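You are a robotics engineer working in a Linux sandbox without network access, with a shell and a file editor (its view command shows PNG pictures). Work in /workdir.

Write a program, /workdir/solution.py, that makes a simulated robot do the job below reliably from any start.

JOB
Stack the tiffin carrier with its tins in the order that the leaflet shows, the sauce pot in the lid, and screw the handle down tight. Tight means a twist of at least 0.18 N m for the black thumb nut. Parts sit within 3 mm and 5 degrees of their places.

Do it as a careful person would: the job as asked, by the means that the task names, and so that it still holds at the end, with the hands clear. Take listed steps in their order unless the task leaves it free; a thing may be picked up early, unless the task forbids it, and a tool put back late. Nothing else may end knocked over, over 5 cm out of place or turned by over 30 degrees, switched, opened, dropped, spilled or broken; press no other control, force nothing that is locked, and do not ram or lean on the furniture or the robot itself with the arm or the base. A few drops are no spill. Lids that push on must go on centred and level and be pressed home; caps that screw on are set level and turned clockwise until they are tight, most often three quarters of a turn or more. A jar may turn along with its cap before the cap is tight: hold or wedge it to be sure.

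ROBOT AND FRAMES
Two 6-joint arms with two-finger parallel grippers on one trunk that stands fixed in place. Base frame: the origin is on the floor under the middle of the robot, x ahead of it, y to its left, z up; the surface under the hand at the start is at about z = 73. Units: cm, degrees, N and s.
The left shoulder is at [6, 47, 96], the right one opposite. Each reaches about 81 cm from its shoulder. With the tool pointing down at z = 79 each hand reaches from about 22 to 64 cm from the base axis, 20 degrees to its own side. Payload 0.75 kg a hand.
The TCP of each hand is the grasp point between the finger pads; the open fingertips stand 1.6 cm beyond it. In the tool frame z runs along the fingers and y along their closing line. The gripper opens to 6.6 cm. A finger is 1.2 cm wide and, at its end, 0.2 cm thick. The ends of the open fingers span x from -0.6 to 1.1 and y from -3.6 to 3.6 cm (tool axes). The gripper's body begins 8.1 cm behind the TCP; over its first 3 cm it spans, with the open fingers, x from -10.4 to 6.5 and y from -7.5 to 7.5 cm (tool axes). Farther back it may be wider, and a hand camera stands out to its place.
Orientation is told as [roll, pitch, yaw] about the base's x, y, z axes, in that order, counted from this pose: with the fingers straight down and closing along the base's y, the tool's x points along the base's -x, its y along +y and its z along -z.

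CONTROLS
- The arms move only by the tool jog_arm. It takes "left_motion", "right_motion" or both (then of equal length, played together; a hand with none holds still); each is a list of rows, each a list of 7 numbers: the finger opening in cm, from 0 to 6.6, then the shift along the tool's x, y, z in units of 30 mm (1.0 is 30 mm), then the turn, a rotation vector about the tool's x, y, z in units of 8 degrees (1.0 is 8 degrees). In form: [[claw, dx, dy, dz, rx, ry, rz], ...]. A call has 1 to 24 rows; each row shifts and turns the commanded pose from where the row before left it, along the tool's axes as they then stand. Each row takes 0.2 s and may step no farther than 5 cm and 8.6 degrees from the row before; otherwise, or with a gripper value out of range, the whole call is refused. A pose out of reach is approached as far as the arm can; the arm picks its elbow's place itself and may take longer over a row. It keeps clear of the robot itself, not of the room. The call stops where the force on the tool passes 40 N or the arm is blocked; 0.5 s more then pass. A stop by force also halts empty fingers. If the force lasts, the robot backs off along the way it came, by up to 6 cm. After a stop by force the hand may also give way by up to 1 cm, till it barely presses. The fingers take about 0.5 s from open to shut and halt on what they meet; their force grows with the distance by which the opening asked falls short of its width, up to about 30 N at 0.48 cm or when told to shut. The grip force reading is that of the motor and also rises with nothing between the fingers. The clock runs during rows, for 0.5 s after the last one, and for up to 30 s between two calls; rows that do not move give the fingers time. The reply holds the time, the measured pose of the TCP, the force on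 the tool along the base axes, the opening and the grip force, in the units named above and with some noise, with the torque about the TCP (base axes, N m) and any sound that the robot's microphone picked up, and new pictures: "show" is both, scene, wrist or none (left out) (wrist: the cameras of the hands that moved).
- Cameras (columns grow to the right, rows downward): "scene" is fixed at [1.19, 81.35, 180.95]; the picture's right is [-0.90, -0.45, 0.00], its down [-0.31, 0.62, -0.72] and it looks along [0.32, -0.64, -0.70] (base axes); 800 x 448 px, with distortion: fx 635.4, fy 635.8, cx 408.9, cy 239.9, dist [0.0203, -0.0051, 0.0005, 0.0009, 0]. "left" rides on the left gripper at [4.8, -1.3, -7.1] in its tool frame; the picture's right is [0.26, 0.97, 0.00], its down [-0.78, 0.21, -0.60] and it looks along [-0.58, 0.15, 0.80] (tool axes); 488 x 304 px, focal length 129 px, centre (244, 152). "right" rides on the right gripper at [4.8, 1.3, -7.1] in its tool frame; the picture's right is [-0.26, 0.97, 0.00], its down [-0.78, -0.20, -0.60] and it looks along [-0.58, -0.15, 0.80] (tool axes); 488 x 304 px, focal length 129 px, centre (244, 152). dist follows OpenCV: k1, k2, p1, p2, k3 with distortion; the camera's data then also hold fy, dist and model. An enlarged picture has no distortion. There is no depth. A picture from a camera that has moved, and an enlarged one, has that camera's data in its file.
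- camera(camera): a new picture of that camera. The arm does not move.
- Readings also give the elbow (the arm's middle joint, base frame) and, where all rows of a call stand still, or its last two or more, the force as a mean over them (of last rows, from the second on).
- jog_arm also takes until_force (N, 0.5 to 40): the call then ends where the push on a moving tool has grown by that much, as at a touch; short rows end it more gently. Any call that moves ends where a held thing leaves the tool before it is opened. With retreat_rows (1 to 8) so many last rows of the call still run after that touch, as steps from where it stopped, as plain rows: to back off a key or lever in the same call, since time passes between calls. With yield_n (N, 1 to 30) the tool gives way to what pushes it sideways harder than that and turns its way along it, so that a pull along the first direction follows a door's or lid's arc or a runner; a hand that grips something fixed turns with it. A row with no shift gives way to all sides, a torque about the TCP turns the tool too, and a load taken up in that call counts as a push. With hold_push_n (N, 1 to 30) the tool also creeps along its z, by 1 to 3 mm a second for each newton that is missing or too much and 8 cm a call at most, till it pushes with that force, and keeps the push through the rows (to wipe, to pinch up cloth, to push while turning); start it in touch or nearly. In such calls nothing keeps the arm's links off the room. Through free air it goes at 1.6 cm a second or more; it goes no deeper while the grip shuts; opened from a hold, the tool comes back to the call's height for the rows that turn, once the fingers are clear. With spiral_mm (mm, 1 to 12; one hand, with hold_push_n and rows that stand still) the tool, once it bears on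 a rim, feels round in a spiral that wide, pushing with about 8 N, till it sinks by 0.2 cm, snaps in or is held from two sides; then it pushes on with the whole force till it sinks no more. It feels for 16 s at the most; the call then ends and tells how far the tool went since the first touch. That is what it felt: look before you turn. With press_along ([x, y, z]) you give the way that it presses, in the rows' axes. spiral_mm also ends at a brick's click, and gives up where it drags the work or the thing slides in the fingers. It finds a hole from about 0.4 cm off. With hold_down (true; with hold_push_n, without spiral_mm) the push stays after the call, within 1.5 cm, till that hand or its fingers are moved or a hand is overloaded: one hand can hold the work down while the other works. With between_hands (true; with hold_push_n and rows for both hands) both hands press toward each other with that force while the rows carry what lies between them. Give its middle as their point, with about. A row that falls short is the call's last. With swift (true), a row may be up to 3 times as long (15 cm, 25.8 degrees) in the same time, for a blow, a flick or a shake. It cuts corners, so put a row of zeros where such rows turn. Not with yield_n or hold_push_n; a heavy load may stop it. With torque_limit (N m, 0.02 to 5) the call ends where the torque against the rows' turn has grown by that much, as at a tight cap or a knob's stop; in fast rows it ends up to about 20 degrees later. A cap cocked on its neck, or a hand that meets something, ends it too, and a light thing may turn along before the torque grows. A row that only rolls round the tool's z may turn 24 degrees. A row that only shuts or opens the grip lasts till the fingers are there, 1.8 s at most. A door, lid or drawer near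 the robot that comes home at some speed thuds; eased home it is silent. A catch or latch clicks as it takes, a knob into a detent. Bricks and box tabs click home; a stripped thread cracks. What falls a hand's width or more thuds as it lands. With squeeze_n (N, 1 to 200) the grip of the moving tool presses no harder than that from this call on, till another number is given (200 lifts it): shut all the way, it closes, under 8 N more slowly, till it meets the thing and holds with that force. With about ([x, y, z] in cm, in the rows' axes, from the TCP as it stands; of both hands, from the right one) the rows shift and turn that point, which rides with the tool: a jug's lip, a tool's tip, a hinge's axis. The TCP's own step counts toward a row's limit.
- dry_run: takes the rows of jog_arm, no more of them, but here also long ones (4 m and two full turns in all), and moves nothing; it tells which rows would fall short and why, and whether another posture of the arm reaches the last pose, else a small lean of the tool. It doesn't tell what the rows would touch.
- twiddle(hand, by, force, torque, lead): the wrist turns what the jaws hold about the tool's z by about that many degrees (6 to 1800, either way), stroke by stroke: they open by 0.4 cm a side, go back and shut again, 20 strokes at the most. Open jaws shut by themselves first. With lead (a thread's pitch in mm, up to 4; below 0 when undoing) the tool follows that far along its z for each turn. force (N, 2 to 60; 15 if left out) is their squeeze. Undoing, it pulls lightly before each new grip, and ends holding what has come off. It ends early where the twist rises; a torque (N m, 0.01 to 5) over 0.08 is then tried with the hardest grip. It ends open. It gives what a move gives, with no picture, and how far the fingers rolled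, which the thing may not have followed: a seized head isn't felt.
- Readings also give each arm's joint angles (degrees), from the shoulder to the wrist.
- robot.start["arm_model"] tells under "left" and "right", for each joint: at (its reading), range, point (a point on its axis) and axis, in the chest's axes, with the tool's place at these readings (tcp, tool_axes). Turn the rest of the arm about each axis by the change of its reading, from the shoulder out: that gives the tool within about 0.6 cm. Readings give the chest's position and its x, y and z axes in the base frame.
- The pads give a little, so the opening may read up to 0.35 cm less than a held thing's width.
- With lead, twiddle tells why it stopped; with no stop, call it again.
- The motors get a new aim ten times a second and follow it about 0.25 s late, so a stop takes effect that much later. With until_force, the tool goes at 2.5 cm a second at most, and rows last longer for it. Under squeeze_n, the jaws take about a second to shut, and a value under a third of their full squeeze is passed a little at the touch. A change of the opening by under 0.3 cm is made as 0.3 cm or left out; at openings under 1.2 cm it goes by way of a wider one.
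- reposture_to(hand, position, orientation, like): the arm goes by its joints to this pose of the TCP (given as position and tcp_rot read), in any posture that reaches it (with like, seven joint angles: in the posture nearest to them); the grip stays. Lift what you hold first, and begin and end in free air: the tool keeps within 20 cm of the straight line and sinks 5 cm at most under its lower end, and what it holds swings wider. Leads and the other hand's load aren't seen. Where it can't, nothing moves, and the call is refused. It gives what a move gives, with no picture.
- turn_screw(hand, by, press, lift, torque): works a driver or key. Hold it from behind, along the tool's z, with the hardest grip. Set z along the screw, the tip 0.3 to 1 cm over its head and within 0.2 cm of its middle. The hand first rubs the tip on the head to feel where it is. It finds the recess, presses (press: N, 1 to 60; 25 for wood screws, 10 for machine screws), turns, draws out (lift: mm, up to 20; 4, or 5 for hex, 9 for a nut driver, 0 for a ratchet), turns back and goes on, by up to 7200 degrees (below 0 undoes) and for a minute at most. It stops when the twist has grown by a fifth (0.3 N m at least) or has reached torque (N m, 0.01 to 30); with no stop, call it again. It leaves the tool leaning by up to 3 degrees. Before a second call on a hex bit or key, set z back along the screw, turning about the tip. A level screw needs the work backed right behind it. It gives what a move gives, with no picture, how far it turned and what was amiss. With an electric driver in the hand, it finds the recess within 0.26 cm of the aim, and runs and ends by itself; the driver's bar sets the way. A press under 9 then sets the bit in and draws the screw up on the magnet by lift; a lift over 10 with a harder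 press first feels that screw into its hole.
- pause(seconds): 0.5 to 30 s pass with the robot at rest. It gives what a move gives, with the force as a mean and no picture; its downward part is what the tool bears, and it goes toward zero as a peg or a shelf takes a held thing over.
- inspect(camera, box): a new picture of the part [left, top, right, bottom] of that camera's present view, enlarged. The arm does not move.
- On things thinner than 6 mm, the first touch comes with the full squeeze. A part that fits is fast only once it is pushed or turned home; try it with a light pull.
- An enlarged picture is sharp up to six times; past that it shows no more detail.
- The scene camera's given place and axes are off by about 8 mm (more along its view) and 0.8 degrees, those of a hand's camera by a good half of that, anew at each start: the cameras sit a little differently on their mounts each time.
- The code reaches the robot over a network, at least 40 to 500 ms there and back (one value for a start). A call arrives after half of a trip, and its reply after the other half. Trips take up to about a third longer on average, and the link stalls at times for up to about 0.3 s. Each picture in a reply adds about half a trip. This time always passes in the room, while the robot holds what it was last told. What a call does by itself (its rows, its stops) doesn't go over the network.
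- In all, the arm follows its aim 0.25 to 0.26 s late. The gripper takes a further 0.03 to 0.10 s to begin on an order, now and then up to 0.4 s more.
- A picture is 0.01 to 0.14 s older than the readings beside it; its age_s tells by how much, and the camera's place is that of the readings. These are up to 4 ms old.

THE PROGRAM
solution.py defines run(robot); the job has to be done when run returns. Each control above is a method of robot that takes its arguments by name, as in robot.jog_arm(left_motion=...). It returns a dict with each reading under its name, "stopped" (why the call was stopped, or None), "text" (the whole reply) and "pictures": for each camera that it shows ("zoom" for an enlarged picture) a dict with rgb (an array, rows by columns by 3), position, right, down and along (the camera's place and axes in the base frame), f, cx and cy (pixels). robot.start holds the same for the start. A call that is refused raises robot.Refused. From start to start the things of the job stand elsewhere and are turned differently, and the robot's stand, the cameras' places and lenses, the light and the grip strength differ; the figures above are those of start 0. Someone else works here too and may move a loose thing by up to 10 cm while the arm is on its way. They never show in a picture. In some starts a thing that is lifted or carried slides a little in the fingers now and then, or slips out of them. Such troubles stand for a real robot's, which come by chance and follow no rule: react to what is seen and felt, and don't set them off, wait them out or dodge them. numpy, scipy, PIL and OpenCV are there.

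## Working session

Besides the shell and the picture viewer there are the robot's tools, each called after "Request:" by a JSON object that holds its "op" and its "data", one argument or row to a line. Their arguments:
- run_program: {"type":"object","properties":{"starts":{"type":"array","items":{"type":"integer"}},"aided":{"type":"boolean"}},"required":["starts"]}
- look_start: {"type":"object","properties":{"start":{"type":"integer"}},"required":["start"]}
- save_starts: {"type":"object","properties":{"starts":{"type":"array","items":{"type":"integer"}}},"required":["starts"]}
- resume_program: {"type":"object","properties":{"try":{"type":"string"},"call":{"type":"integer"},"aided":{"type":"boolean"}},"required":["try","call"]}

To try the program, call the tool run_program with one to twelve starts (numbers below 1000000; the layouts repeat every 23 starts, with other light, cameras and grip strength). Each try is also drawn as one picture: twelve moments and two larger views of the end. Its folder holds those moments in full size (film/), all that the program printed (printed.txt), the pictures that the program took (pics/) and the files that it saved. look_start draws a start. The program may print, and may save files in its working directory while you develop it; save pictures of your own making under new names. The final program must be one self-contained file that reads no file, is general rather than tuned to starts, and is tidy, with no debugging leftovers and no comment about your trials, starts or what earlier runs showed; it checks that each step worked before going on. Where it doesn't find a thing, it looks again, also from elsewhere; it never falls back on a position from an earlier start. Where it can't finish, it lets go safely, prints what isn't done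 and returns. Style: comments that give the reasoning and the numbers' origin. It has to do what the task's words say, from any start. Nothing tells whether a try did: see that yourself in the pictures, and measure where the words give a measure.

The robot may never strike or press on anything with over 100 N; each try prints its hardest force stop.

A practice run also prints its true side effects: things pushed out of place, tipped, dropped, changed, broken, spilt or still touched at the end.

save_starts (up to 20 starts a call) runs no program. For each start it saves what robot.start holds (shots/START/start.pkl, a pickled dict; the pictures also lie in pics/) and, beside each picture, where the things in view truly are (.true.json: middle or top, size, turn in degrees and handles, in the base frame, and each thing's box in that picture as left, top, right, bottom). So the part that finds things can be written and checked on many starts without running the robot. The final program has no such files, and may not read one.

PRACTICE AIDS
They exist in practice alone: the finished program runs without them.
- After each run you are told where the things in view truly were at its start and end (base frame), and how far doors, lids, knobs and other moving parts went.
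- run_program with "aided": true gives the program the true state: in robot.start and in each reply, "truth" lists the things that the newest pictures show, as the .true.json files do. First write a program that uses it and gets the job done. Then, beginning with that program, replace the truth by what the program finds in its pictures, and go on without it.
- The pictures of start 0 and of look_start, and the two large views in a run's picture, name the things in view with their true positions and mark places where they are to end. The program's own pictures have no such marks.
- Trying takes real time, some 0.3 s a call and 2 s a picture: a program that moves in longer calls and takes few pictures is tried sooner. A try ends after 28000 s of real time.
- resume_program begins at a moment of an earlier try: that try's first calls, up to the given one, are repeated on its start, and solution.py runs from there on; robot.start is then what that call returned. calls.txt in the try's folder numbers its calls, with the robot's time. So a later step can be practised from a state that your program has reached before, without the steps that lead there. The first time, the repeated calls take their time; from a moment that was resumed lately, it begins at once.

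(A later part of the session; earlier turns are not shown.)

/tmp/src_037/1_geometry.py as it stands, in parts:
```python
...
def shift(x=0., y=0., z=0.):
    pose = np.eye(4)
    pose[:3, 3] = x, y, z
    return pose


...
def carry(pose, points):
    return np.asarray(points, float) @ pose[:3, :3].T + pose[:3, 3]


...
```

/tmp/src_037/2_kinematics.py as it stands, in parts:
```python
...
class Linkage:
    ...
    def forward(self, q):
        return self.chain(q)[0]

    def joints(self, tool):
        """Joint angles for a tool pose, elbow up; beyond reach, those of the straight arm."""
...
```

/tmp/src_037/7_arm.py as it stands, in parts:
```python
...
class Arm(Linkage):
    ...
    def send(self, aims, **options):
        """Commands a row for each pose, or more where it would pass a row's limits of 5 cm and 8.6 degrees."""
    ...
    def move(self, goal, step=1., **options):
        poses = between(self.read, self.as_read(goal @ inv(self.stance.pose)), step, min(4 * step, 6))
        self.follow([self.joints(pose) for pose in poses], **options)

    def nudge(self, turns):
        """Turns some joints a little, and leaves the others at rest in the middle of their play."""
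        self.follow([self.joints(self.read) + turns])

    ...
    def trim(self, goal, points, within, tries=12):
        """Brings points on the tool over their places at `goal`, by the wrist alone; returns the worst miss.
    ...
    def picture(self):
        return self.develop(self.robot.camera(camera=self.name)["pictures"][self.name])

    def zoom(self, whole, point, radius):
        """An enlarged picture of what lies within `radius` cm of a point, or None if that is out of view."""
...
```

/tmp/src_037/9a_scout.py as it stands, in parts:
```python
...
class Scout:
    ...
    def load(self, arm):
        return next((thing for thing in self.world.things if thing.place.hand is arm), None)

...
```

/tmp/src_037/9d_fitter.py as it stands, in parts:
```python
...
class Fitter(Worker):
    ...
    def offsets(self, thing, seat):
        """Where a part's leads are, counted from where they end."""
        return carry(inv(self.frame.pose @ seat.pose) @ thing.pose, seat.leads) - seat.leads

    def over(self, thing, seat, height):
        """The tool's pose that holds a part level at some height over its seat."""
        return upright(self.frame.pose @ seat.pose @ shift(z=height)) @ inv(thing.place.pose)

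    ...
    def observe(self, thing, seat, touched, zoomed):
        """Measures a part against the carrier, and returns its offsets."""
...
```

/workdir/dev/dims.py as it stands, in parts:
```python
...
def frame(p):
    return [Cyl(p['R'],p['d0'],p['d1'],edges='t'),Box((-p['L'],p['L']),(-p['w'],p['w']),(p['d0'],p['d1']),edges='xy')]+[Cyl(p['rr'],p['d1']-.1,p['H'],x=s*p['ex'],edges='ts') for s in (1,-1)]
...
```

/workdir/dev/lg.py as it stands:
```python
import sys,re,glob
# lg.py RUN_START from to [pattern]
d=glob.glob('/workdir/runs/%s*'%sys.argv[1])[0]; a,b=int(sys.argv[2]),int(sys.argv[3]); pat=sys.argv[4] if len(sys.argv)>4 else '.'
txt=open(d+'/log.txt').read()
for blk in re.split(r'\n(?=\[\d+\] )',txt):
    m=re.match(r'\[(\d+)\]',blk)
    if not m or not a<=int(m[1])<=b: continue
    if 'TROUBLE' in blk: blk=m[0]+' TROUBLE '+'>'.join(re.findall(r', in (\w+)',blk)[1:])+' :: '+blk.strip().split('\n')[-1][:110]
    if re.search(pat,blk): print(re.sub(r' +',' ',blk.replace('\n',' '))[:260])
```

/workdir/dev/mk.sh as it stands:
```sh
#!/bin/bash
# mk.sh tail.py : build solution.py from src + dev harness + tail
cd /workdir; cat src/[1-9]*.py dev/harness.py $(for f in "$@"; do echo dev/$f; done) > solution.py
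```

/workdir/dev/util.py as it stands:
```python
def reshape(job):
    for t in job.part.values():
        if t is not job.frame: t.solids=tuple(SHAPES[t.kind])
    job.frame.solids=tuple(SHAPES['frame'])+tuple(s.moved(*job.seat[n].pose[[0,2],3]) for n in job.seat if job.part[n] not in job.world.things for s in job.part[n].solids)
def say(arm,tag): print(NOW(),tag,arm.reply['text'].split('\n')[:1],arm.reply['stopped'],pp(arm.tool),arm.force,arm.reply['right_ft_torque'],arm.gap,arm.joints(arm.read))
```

View /workdir/runs/037_start78/film.png

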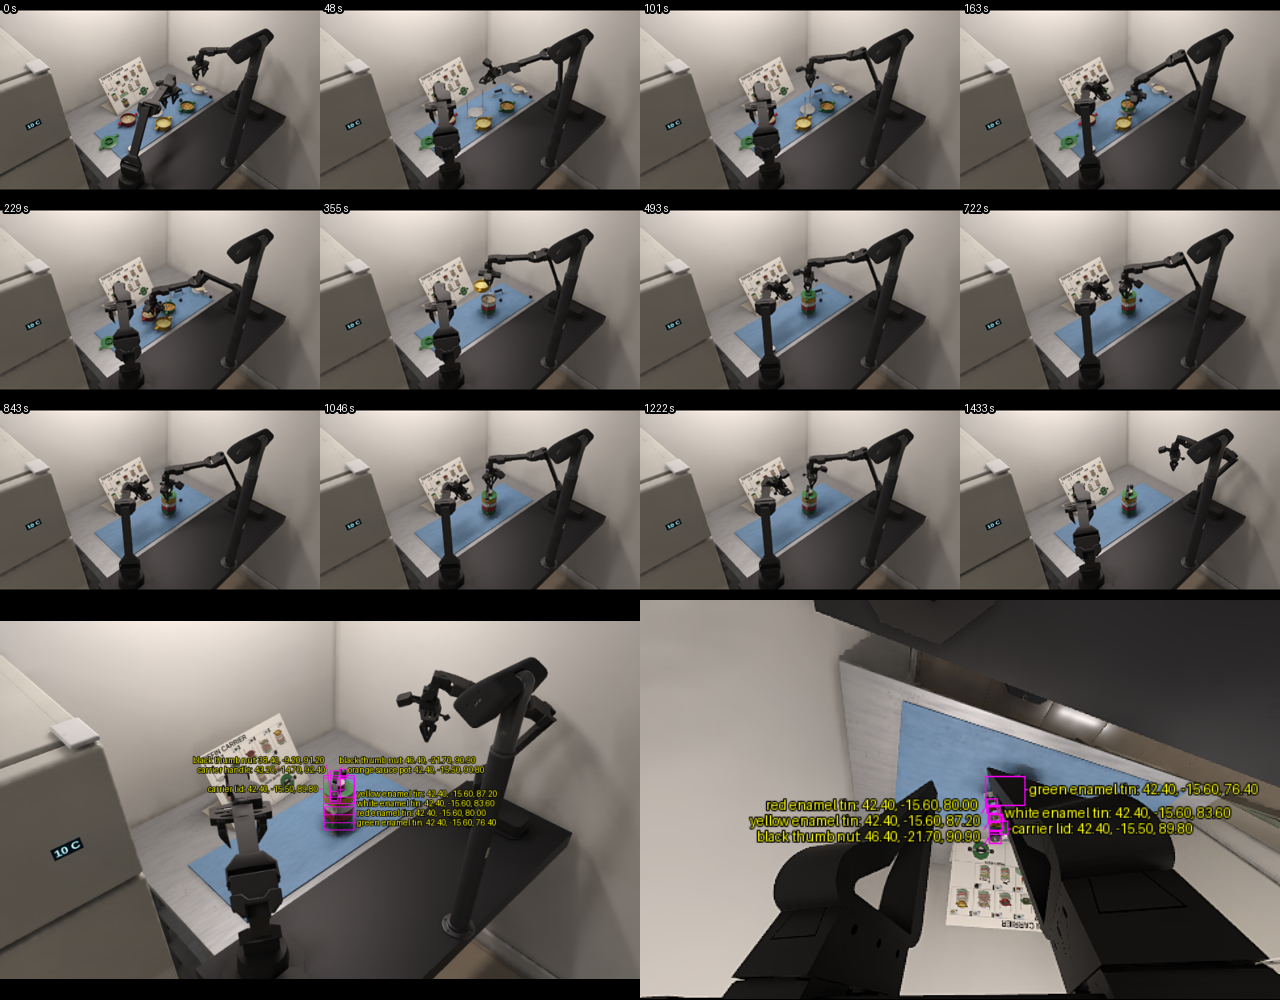

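```bash
cd /workdir; cat dev/m.py; ls runs/037_start78/rep | grep -E '^0(52[3-9]|5[3-9][0-9]|6[0-9][0-9]|70).*png' | tr '\n' ' '; python dev/lg.py 037_start78 580 900 'gauge|stroke|look' | cut -c1-170
```

```text
import sys,glob,cv2,numpy as np
# m.py run_dir [ncols width] patterns...
d=glob.glob('/workdir/runs/'+sys.argv[1]+'*')[0];nc=int(sys.argv[2]);w=int(sys.argv[3]);fs=[]
for p in sys.argv[4:]: fs+=sorted(glob.glob(f'{d}/{p}' if '/' in p else f'{d}/rep/{p.zfill(4) if p.isdigit() else p}*.png'))
ims=[]
for f in fs:
    i=cv2.imread(f);i=cv2.resize(i,(w,int(i.shape[0]*w/i.shape[1])),interpolation=cv2.INTER_AREA if w<i.shape[1] else cv2.INTER_CUBIC);cv2.putText(i,f.split('/')[-1][:-4],(3,14),0,.5,(0,0,255),1);ims.append(i)
H=max(i.shape[0] for i in ims);o=np.zeros((H*((len(ims)+nc-1)//nc),w*nc,3),np.uint8)
for k,a in enumerate(ims): o[k//nc*H:k//nc*H+a.shape[0],k%nc*w:k%nc*w+w]=a
cv2.imwrite('/workdir/pics/a.png',o);print(len(fs))
0523_left.png 0524_right.png 0525_zoom.png 0526_zoom.png 0532_left.png 0533_right.png 0534_zoom.png 0535_zoom.png 0539_left.png 0540_right.png 0541_zoom.png 0542_zoom.png 0555_left.png 0556_right.png 0557_zoom.png 0558_zoom.png 0571_left.png 0572_right.png 0573_zoom.png 0574_zoom.png 0583_left.png 0584_right.png 0585_zoom.png 0586_zoom.png 0596_left.png 0597_right.png 0598_zoom.png 0599_zoom.png 0608_left.png 0609_right.png 0610_zoom.png 0611_zoom.png 0621_left.png 0622_right.png 0623_zoom.png 0624_zoom.png 0636_left.png 0637_right.png 0638_zoom.png 0639_zoom.png 0651_left.png 0652_right.png 0653_zoom.png 0654_zoom.png 0665_left.png 0666_right.png 0667_zoom.png 0668_zoom.png 0680_left.png 0681_right.png 0682_zoom.png 0683_zoom.png 0688_right.png 0690_right.png 0695_right.png 0698_left.png 0700_left.png 0701_right.png 0702_zoom.png 0704_left.png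 0705_right.png 0706_zoom.png 0707_zoom.png [584] look [0.71]
[584] look [0.73 0.48]
[586] gauge 0.92 [0.91 0.73] [ 42.61 -15.07 73.8 ] h124.6 t0.0 [-0.6 0.26 5.83]
[592] stroke None 148.82 [0.08, 0.01, 0.05] [-5.6 -6. 1. ] [6.51 7.15 8.78 5. ]
[597] look [0.72]
[597] look [0.72 0.57]
[599] gauge 0.91 [0.89 0.76] [ 42.67 -15.12 73.79] h122.9 t0.1 [-0.61 1.61 5.45]
[604] stroke None 148.71 [0.05, -0.11, 0.01] [-1.1 -0.7 1.9] [5.68 6.33 7.95 4.17 4.62]
[609] look [0.67 0.54]
[611] gauge 0.91 [0.9 0.72] [ 42.64 -15.2 73.79] h123.7 t0.1 [0.26 0.85 5.2 ]
[617] stroke None 148.67 [-0.01, -0.04, 0.06] [4.2 4.6 0. ] [5.5 7.12 3.34 3.79 4.37]
[622] look [0.69]
[622] look [0.67 0.5 ]
[624] gauge 0.85 [0.86 0.76] [ 42.37 -15.25 73.79] h126.3 t0.1 [0.04 1.91 4.8 ]
[632] stroke None 148.89 [0.15, -0.38, 0.0] [-2.3 -1.4 -0.2] [6.29 2.51 2.96 3.54 3.97]
[637] look [0.67]
[637] look [0.67 0.5 ]
[639] gauge 0.93 [0.9 0.8] [ 42.27 -15.12 73.8 ] h126.4 t0.1 [0.81 1.13 3.64]
[647] stroke None 149.03 [0.09, -0.1, 0.04] [ 0.4 1.5 -4.7] [1.68 2.13 2.71 3.14 2.81]
[652] look [0.69]
[652] look [0.69 0.47]
[654] gauge 0.82 [0.79 0.76] [ 42.28 -14.96 73.79] h125.5 t0.1 [-0.11 2.29 2.33]
[661] stroke None 149.22 [-0.13, -0.18, 0.07] [4.3 5.2 1.9] [1.3 1.88 2.3 1.98 1.49]
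[666] look [0.64]
[666] look [0.67 0.5 ]
[668] gauge 0.9 [0.84 0.86] [ 42.2 -14.68 73.8 ] h127.6 t0.1 [0.05 0.92 0.82]
[676] stroke None 148.79 [0.19, -0.03, 0.06] [ 0.5 1.5 -0.2] [ 1.05 1.47 1.15 0.66 -0.01]
[681] look [0.71]
[681] look [0.73 0.48]
[683] gauge 0.9 [0.88 0.78] [ 42.09 -14.65 73.79] h127.4 t0.1 [-0.28 1.6 0.85]
[701] look [0.73 0.77]
[705] look [0.71 0.74]
[715] look [0.72 0.74]
[722] look [0.71 0.77]
[724] gauge 0.67 [0.67 0.73] [ 42.2 -14.81 73.79] h127.5 t0.0 [ 0.01 -1.34 7.41]
[734] stroke None 149.76 [-0.19, 0.11, 0.06] [1. 0.7 1.2] [6.58]
[739] look [0.68 0.69]
[741] gauge 0.73 [0.68 0.71] [ 42.25 -14.88 73.79] h127.9 t0.0 [-0.03 -1.26 6.98]
[750] stroke None 149.57 [-0.07, 0.0, 0.06] [4. 1.1 0.4] [5.75 6.14]
[755] look [0.65 0.72]
[757] gauge 0.64 [0.63 0.76] [ 42.26 -15.12 73.8 ] h126.8 t0.1 [-0.46 -0.22 5.1 ]
[764] stroke None 149.96 [0.15, 0.18, -0.02] [ 2.2 0.8 -0.2] [4.91 5.31 4.26]
[769] look [0.67 0.65]
[771] gauge 0.63 [0.62 0.49] [ 42.21 -15.24 73.81] h126.7 t0.1 [-0.32 0.01 4.6 ]
[780] stroke None 149.31 [0.07, 0.21, 0.04] [ 4.6 3.7 -0.6] [4.08 4.48 3.43 3.77]
[785] look [0.7 0.64]
[787] gauge 0.64 [0.62 0.8 ] [ 42.31 -15.06 73.81] h125.5 t0.1 [ 0.42 -0.08 1.89]
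[795] stroke None 149.57 [0.1, -0.08, 0.05] [-1.2 -0.7 0.3] [3.25 3.65 2.6 2.94 1.06]
[800] look [0.65 0.7 ]
[802] gauge 0.58 [0.55 0.78] [ 42.31 -15.36 73.79] h125.5 t0.0 [ 0. -1.09 3.16]
[809] stroke None 149.7 [0.18, 0.09, 0.0] [-0.9 -0.7 -0.5] [2.82 1.77 2.11 0.23 2.33]
[814] look [0.73 0.67]
[816] gauge 0.64 [0.64 0.64] [ 42.43 -15.5 73.8 ] h125.2 t0.1 [-0.36 -0.63 2.01]
[823] stroke None 149.78 [0.08, 0.19, 0.02] [-2.3 -0.9 0.3] [ 0.93 1.28 -0.6 1.5 1.18]
[828] look [0.76 0.71]
[829] TROUBLE install>run_down>g>gauge :: <run_path>.Lost: the nut 2 is not where it was
[835] look [0.71 0.71]
[842] look [0.71 0.72]
[844] gauge 0.58 [0.53 0.86] [ 42.38 -15.3 73.81] h124.9 t0.0 [-0.14 -1.08 0.57]
[851] stroke None 149.82 [0.23, -0.04, 0.06] [-2.6 -2.1 0.3] [-0.27]
[856] look [0.7 0.73]
[858] gauge 0.58 [0.52 0.84] [ 42.31 -15.36 73.81] h123.9 t0.0 [-0.37 -0.28 -0.25]
[868] stroke None 44.8 [-0.29, 0.2, 0.04] [5. 2.5 2.6] [-0.81 -0.79]
[879] look [0.7 0.7]
```

```bash
cd /workdir; python dev/m.py 037_start78 3 640 524 525 526 533 534 535 540 541 542 682 701 723; grep -E '^(52[7-9]|53[01]) ' runs/037_start78/moves.txt | sed -E 's/.*(right_position[^|]*\| right_tcp_rot[^|]*\| right_ft_force[^|]*).*(right_ft_torque[^|]*\| right_finger_gap[^|]*).*(right_joint[^|]*).*/\1 \2 \3/'
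```

```text
12
right_position: [38.51, -8.94, 95.3] | right_tcp_rot: [1.0, 2.8, 80.9] | right_ft_force: [-0.6, 0.4, -1.2]  right_ft_torque: [0.08, -0.14, -0.01] | right_finger_gap: 2.45  right_joint angles: [49.8, 32.7, 0.0, 62.7, -0.6, 87.6, -31.1] 
right_position: [38.47, -8.95, 94.46] | right_tcp_rot: [1.6, 3.7, 80.9] | right_ft_force: [-1.2, -2.4, 1.2]  right_ft_torque: [-0.03, -0.05, 0.0] | right_finger_gap: 2.45  right_joint angles: [49.7, 33.6, 0.0, 62.7, -0.5, 87.7, -31.1] 
right_position: [38.64, -8.94, 94.17] | right_tcp_rot: [-3.3, 3.1, 11.1] | right_ft_force: [-2.4, -2.9, 0.1]  right_ft_torque: [-0.03, -0.03, 0.02] | right_finger_gap: 2.45  right_joint angles: [49.6, 34.4, 0.0, 61.9, -0.6, 88.1, 38.4] 
right_position: [38.59, -8.89, 94.05] | right_tcp_rot: [1.8, 4.1, 80.4] | right_ft_force: [0.1, -0.1, 1.0]  right_ft_torque: [-0.11, 0.05, -0.01] | right_finger_gap: 2.45  right_joint angles: [49.7, 34.5, 0.0, 61.9, -0.6, 88.0, -30.7] 
right_position: [38.59, -8.95, 93.36] | right_tcp_rot: [1.8, 4.0, 80.7] | right_ft_force: [3.3, 2.7, 1.7]  right_ft_torque: [-0.11, 0.12, 0.0] | right_finger_gap: 2.45  right_joint angles: [49.7, 34.5, 0.0, 63.3, -0.6, 86.6, -31.0] 
```

View /workdir/pics/a.png

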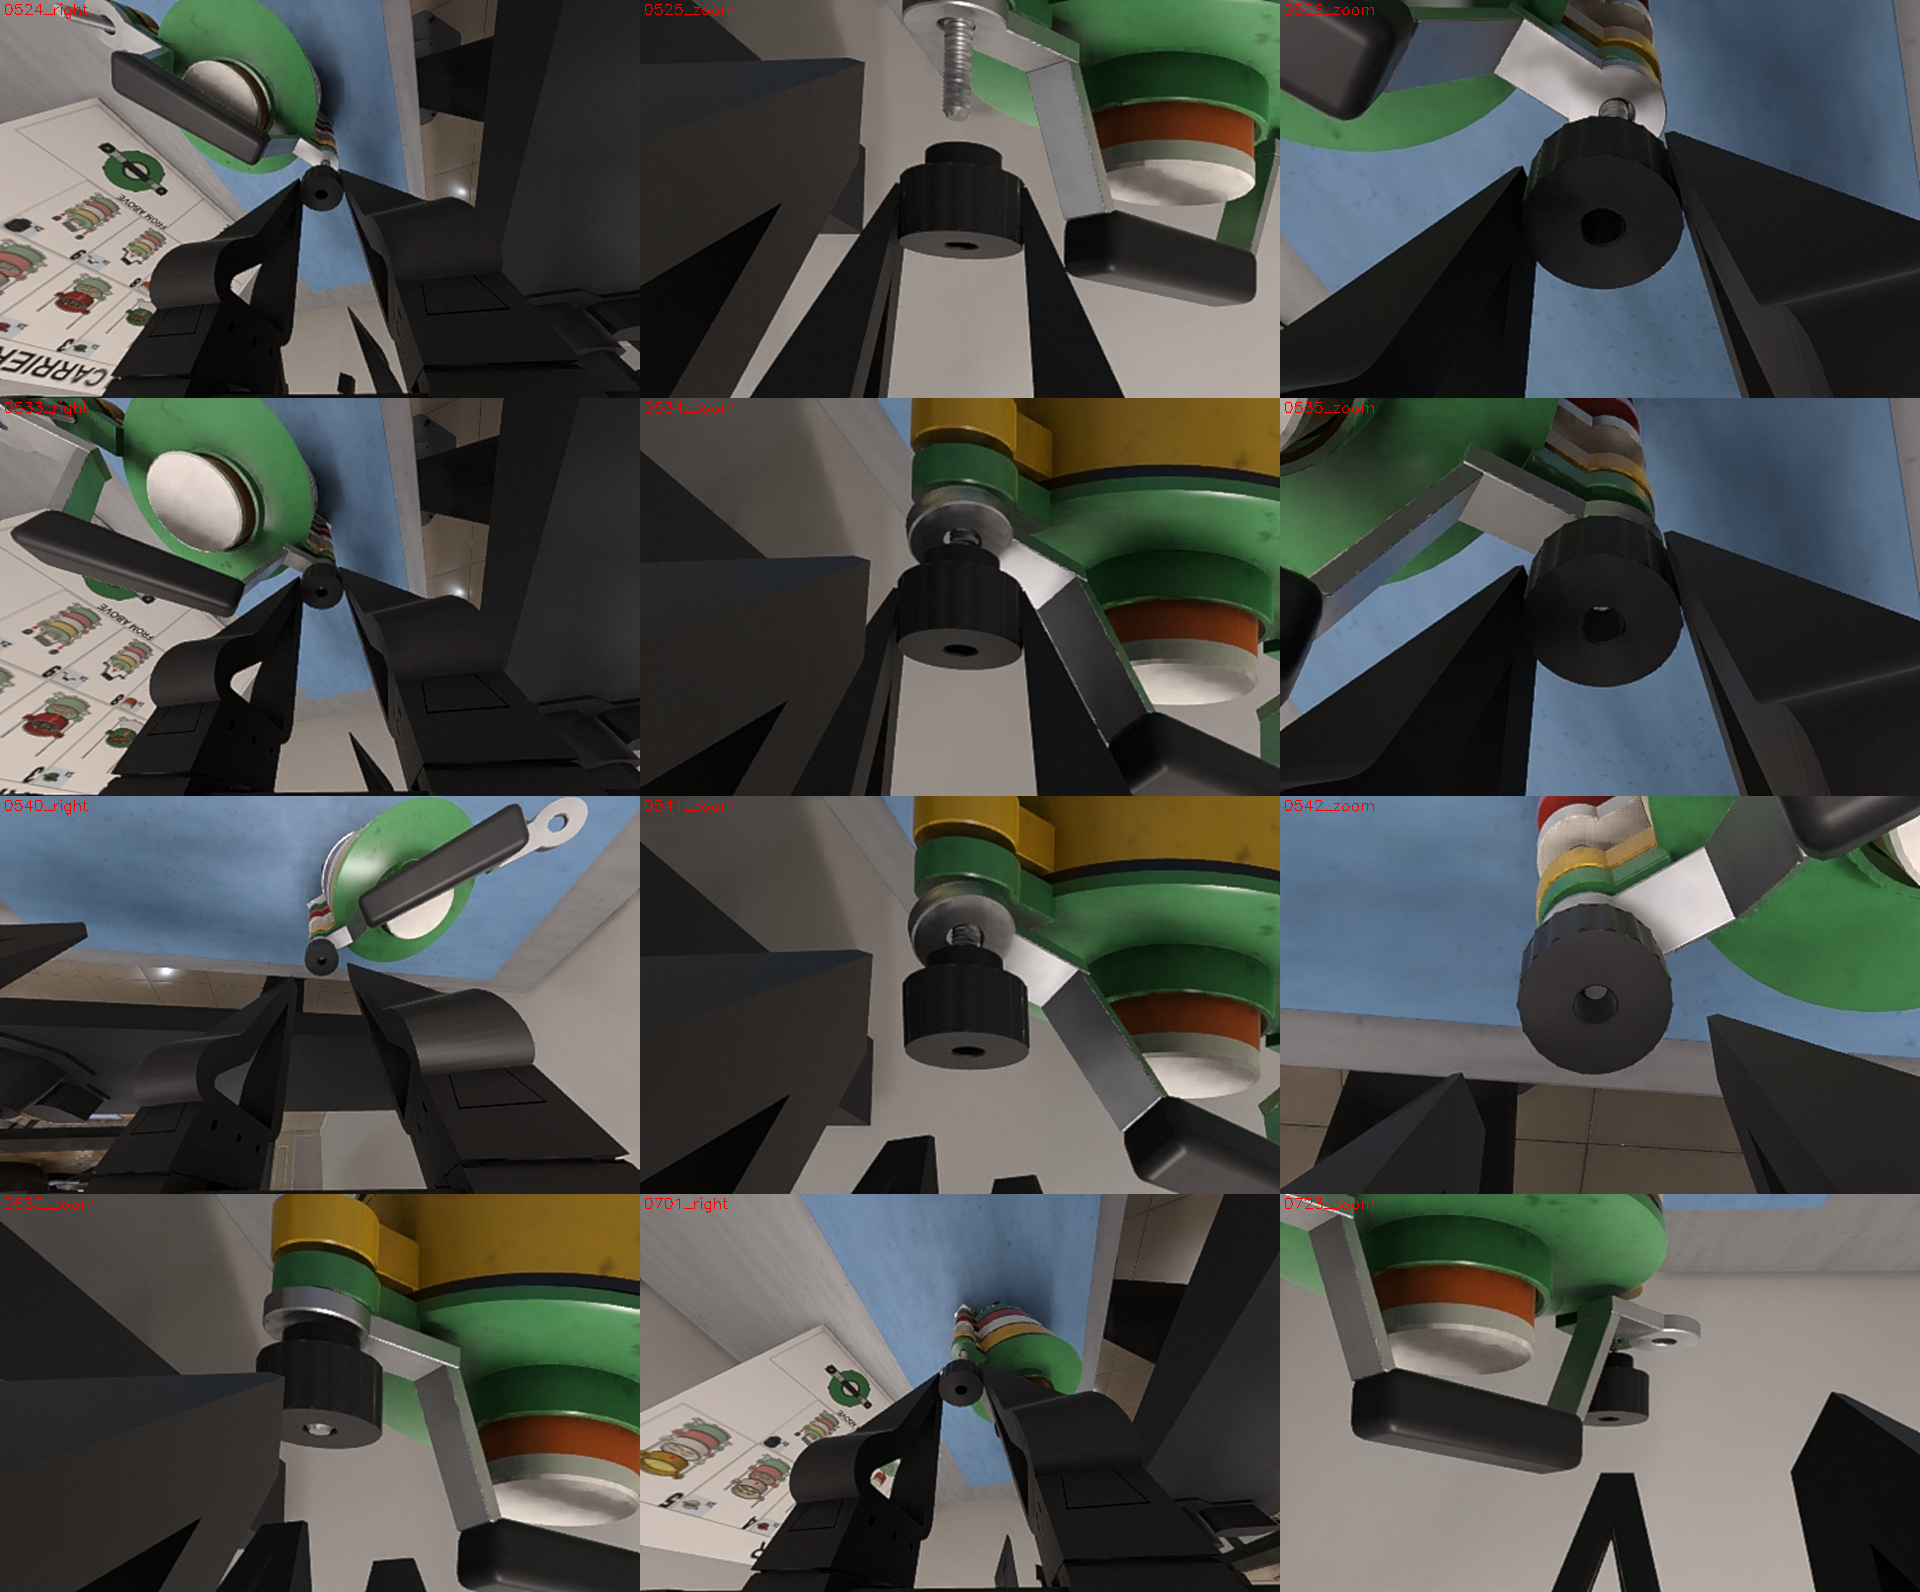

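```bash
cd /workdir; ls runs/037_start78/rep | grep -E 'observe_5[0-9][0-9]' | tr '\n' ' '; sed -n 520,532p runs/037_start78/calls.txt | cut -c1-200; cat > dev/r5.py <<'E'
def run(robot):
    job, (a, k) = load(robot, '/workdir/runs/037_start78/rep/observe_522.pkl', extra=True)
    thing, seat = a; arm = job.right
    job.observe(*a, **k)
    arm.trim(job.over(thing, seat, seat.entry + .7), carry(thing.place.pose, seat.leads), .035)
    def shot(tag):
        w = job.left.picture(); job.left.zoom(w, carry(job.frame.pose, [3, 0, 18.5]), 7); say(arm, tag); print(job.offsets(thing, seat) * 10)
    arm.nudge([0, 1.3, 0, 0, 0, 0]); shot('plunged')
    roll = arm.joints(arm.aim)[5]
    arm.roll(roll + 70, 13); shot('rolled')
    arm.roll(roll, 13); shot('back')
    height = job.offsets(thing, seat)[:, 2].min()
    arm.move(shift(z=max(seat.entry - 1.2, .3) - height) @ arm.tool, .3); shot('down')
E
bash dev/mk.sh util.py r5.py
```

```text
observe_516.pkl observe_522.pkl observe_531.pkl 520 675.9 s jog_arm
521 676.7 s jog_arm
522 677.5 s jog_arm
523 677.6 s camera
524 677.7 s camera
525 678.4 s inspect
526 679.2 s inspect
527 681.0 s jog_arm
528 681.8 s jog_arm
529 683.6 s jog_arm
530 685.4 s jog_arm
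531 686.4 s jog_arm
532 686.6 s camera
```

Request:
{"op": "resume_program", "data": {
  "try": "037_start78",
  "call": 522
}}

```text
start 78: the program ran to its end; ended at 690 s after 21 calls; force stops 0; side effects: tiffin nut1 is still touched; tiffin nut1 does not stay where it was left; picture: runs/038_start78/film.png
truly, at the start (base frame, cm): green enamel tin middle [34.4, -26.8, 75.6], turned -94.0 degrees; red enamel tin middle [53.5, 14.2, 75.6], turned -90.0 degrees; white enamel tin middle [43.7, -51.1, 75.5], turned 1.0 degrees; yellow enamel tin middle [33.3, -1.1, 75.6], turned 96.0 degrees; carrier lid middle [46.5, 35.2, 74.6], turned 100.0 degrees; orange sauce pot middle [30.4, 29.1, 75.1], turned 98.0 degrees; carrier handle middle [51.3, -34.5, 76.4], turned 73.0 degrees; black thumb nut middle [44.2, -30.1, 74.8], turned 21.0 degrees; black thumb nut middle [31.3, -51.2, 74.1], turned 26.0 degrees; blue prep board middle [44.5, -6.3, 73.4], turned -90.0 degrees; carrier frame middle [47.5, -6.3, 83.0], turned -90.0 degrees
truly, at the end (base frame, cm): green enamel tin middle [42.7, -15.2, 76.4], turned 124.0 degrees; red enamel tin middle [42.7, -15.1, 80.0], turned -56.0 degrees; white enamel tin middle [42.7, -15.1, 83.6], turned 124.0 degrees; yellow enamel tin middle [42.7, -15.1, 87.2], turned 124.0 degrees; carrier lid middle [42.7, -15.2, 89.8], turned 124.0 degrees; orange sauce pot middle [42.7, -15.2, 90.7], turned 35.0 degrees; carrier handle middle [43.6, -14.5, 92.6], turned 124.0 degrees; black thumb nut middle [44.2, -30.1, 74.8], turned 21.0 degrees; black thumb nut middle [38.6, -8.9, 92.2], turned 127.0 degrees; carrier frame middle [42.7, -15.1, 83.0], turned -56.0 degrees; blue prep board middle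 [44.5, -6.3, 73.4], turned -90.0 degrees; tiffin leaflet middle [76.8, -3.9, 86.3], turned -82.0 degrees
[534] plunged ['time: 684.7'] None [38.55 -8.62 94.54] h-97.0 t177.1 [-1.8 -3.3  2.2] [0.01, 0.02, 0.0] 2.45 [ 49.7   33.84  62.33  -0.46  87.87 -31.11]
[[-0.09  0.5  18.67]]
[537] rolled ['time: 686.8'] None [38.7  -8.63 94.1 ] h-167.0 t176.0 [-2.5 -3.4  1.2] [0.01, -0.06, -0.02] 2.45 [49.64 34.26 62.28 -0.64 87.8  38.5 ]
[[-0.95 -0.83 14.39]]
[540] back ['time: 688.9'] None [38.66 -8.58 94.08] h-97.5 t176.0 [-3.  -4.2  0.7] [-0.05, 0.0, -0.04] 2.45 [ 49.63  34.35  62.16  -0.43  87.89 -30.97]
[[ 0.02 -0.41 14.14]]
[543] down ['time: 690.1'] None [38.7  -8.56 93.59] h-97.6 t176.2 [2.1 2.3 3.9] [-0.16, 0.13, 0.01] 2.45 [ 49.63  34.36  63.07  -0.5   86.7  -30.86]
[[ 0.36 -0.88  9.25]]
```

```bash
cd /workdir; ls runs/038_start78/rep | grep png| tr '\n' ' '; python dev/m.py 038_start78 3 640 523 525 533 534 536 537 539 540 542 543
```

```text
0523_left.png 0524_right.png 0525_zoom.png 0526_zoom.png 0533_left.png 0534_zoom.png 0536_left.png 0537_zoom.png 0539_left.png 0540_zoom.png 0542_left.png 0543_zoom.png 10
```

View /workdir/pics/a.png

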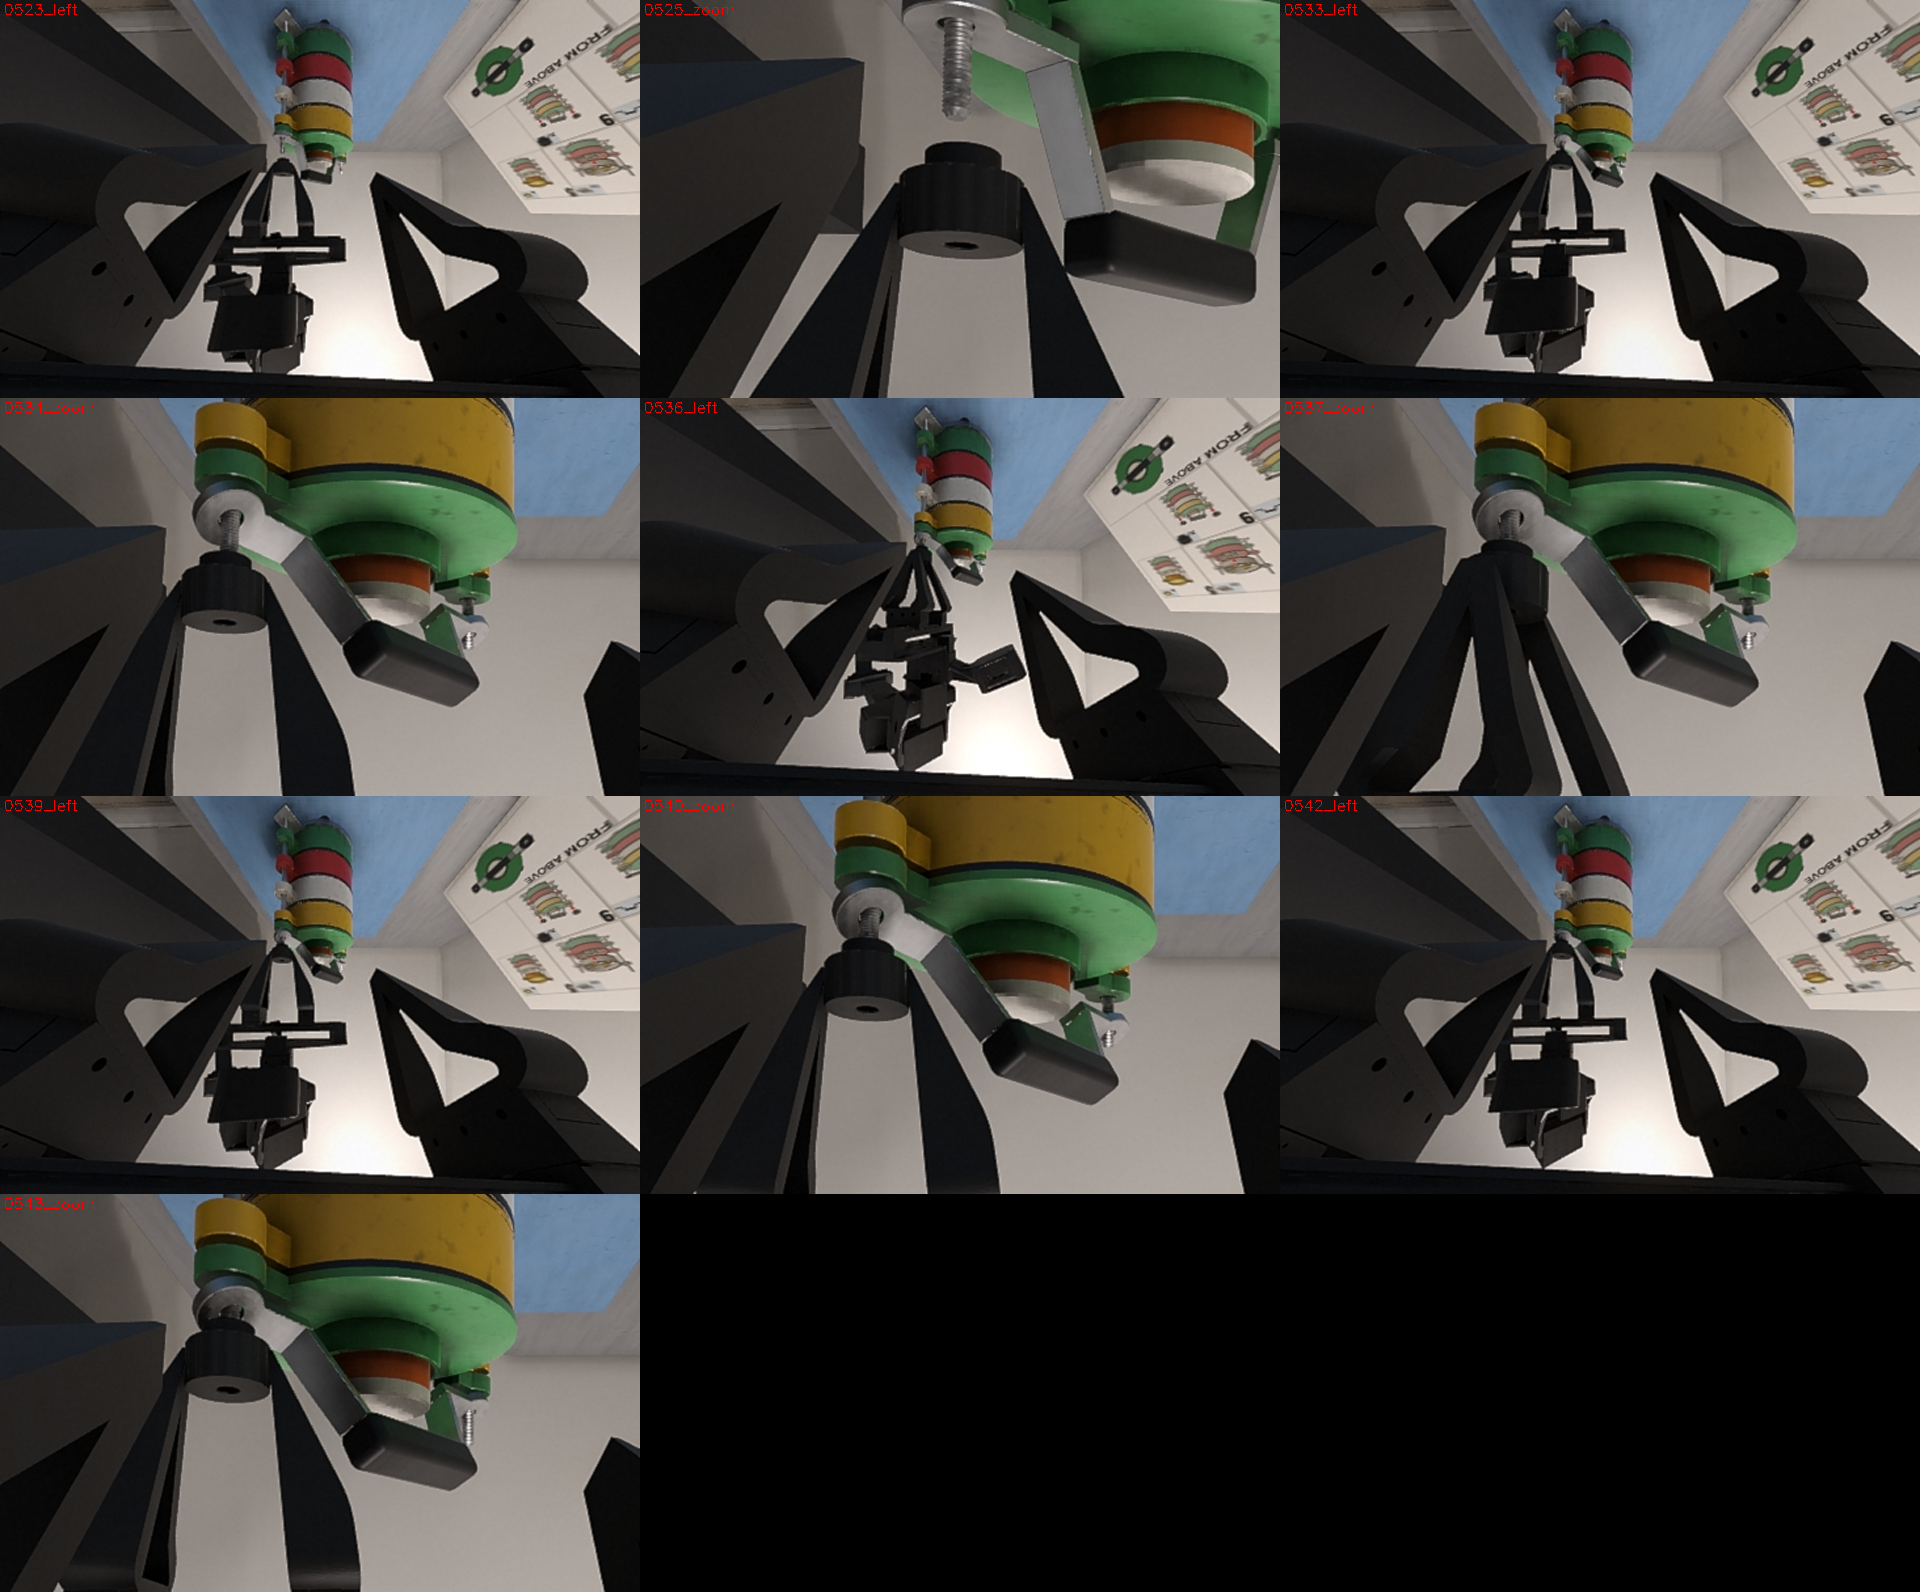

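```bash
cd /workdir; cat > dev/r5.py <<'E'
def run(robot):
    job, (a, k) = load(robot, '/workdir/runs/037_start78/rep/observe_522.pkl', extra=True)
    thing, seat = a; arm = job.right
    job.observe(*a, **k)
    arm.trim(job.over(thing, seat, seat.entry + .7), carry(thing.place.pose, seat.leads), .035)
    w = job.left.picture()
    def shot(tag):
        job.left.zoom(w, carry(job.frame.pose, [4, 0, 18.5]), 5); say(arm, tag); print(job.offsets(thing, seat) * 10 - [0, 0, 21])
    shot('trimmed')
    arm.nudge([0, .3, 0, 0, 0, 0]); shot('step')
    for i in range(7):
        arm.send([arm.forward(arm.joints(arm.aim) + [0, .2, 0, 0, 0, 0])]); shot('step')
E
bash dev/mk.sh util.py r5.py
```

```text
(no output)
```

Request:
{"op": "resume_program", "data": {
  "try": "037_start78",
  "call": 522
}}

```text
start 78: the program ran to its end; ended at 692 s after 27 calls; force stops 0; side effects: tiffin nut1 is still touched; picture: runs/039_start78/film.png
truly, at the start (base frame, cm): green enamel tin middle [34.4, -26.8, 75.6], turned -94.0 degrees; red enamel tin middle [53.5, 14.2, 75.6], turned -90.0 degrees; white enamel tin middle [43.7, -51.1, 75.5], turned 1.0 degrees; yellow enamel tin middle [33.3, -1.1, 75.6], turned 96.0 degrees; carrier lid middle [46.5, 35.2, 74.6], turned 100.0 degrees; orange sauce pot middle [30.4, 29.1, 75.1], turned 98.0 degrees; carrier handle middle [51.3, -34.5, 76.4], turned 73.0 degrees; black thumb nut middle [44.2, -30.1, 74.8], turned 21.0 degrees; black thumb nut middle [31.3, -51.2, 74.1], turned 26.0 degrees; blue prep board middle [44.5, -6.3, 73.4], turned -90.0 degrees; carrier frame middle [47.5, -6.3, 83.0], turned -90.0 degrees
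truly, at the end (base frame, cm): green enamel tin middle [42.7, -15.2, 76.4], turned 124.0 degrees; red enamel tin middle [42.7, -15.1, 80.0], turned -56.0 degrees; white enamel tin middle [42.7, -15.1, 83.6], turned 124.0 degrees; yellow enamel tin middle [42.7, -15.1, 87.2], turned 124.0 degrees; carrier lid middle [42.7, -15.2, 89.8], turned 124.0 degrees; orange sauce pot middle [42.7, -15.2, 90.7], turned 34.0 degrees; carrier handle middle [43.7, -14.1, 93.3], turned 126.0 degrees; black thumb nut middle [44.2, -30.1, 74.8], turned 21.0 degrees; black thumb nut middle [38.6, -8.9, 92.5], turned 127.0 degrees; carrier frame middle [42.7, -15.1, 83.0], turned -56.0 degrees; blue prep board middle [44.5, -6.3, 73.4], turned -90.0 degrees; tiffin leaflet middle [76.8, -3.9, 86.3], turned -82.0 degrees
[533] trimmed ['time: 683.9'] None [38.6  -8.66 95.62] h-97.0 t177.9 [-3.9 -3.7 -1.9] [0.19, -0.08, -0.01] 2.45 [ 49.76  32.65  62.32  -0.81  87.92 -31.07]
[[-0.08 -0.35  8.5 ]]
[535] step ['time: 685.0'] None [38.6  -8.68 95.18] h-97.0 t177.4 [-4.8 -5.3 -1.1] [0.05, -0.01, 0.01] 2.45 [ 49.75  33.2   62.25  -0.82  88.03 -31.07]
[[-0.47 -0.24  4.09]]
[537] step ['time: 686.0'] None [38.61 -8.68 95.17] h-97.0 t177.4 [-3.4 -3.  -0.2] [-0.07, 0.09, -0.02] 2.45 [ 49.74  33.22  62.23  -0.82  88.03 -31.08]
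[[-0.46 -0.34  3.99]]
[539] step ['time: 686.9'] None [38.65 -8.67 94.79] h-97.0 t177.1 [-5.8 -7.3 -2.3] [0.14, -0.09, 0.03] 2.45 [ 49.7   33.69  62.16  -0.8   87.98 -31.1 ]
[[-0.43 -0.64  0.18]]
[541] step ['time: 687.9'] None [38.67 -8.64 94.74] h-97.0 t177.1 [-2.2 -0.9  0.8] [-0.11, 0.11, 0.0] 2.45 [ 49.71  33.79  62.09  -0.8   87.96 -31.09]
[[-0.11 -0.81 -0.32]]
[543] step ['time: 689.0'] None [38.69 -8.61 94.63] h-97.0 t177.1 [-0.2 -0.4  1. ] [-0.09, 0.12, 0.01] 2.45 [ 49.75  33.86  62.18  -0.89  87.75 -31.05]
[[ 0.21 -1.02 -1.41]]
[545] step ['time: 690.0'] None [38.64 -8.58 94.28] h-97.0 t176.8 [-3.6 -3.7 -0.8] [-0.01, 0.02, 0.02] 2.45 [ 49.8   34.23  62.22  -0.87  87.69 -30.98]
[[ 0.35 -0.4  -4.92]]
[547] step ['time: 690.9'] None [38.65 -8.57 94.26] h-97.0 t176.8 [1.8 0.3 3.8] [-0.14, 0.18, 0.02] 2.45 [ 49.8   34.27  62.19  -0.87  87.68 -30.98]
[[ 0.46 -0.49 -5.12]]
[549] step ['time: 691.8'] None [38.63 -8.59 93.97] h-97.0 t176.5 [-2.4 -2.4  0.4] [0.08, 0.03, -0.01] 2.45 [ 49.8   34.59  62.22  -0.85  87.7  -30.97]
[[ 0.13 -0.23 -8.02]]
```

```bash
cd /workdir; python dev/m.py 039_start78 3 640 533 535 537 539 541 543 545 547 549
```

```text
9
```

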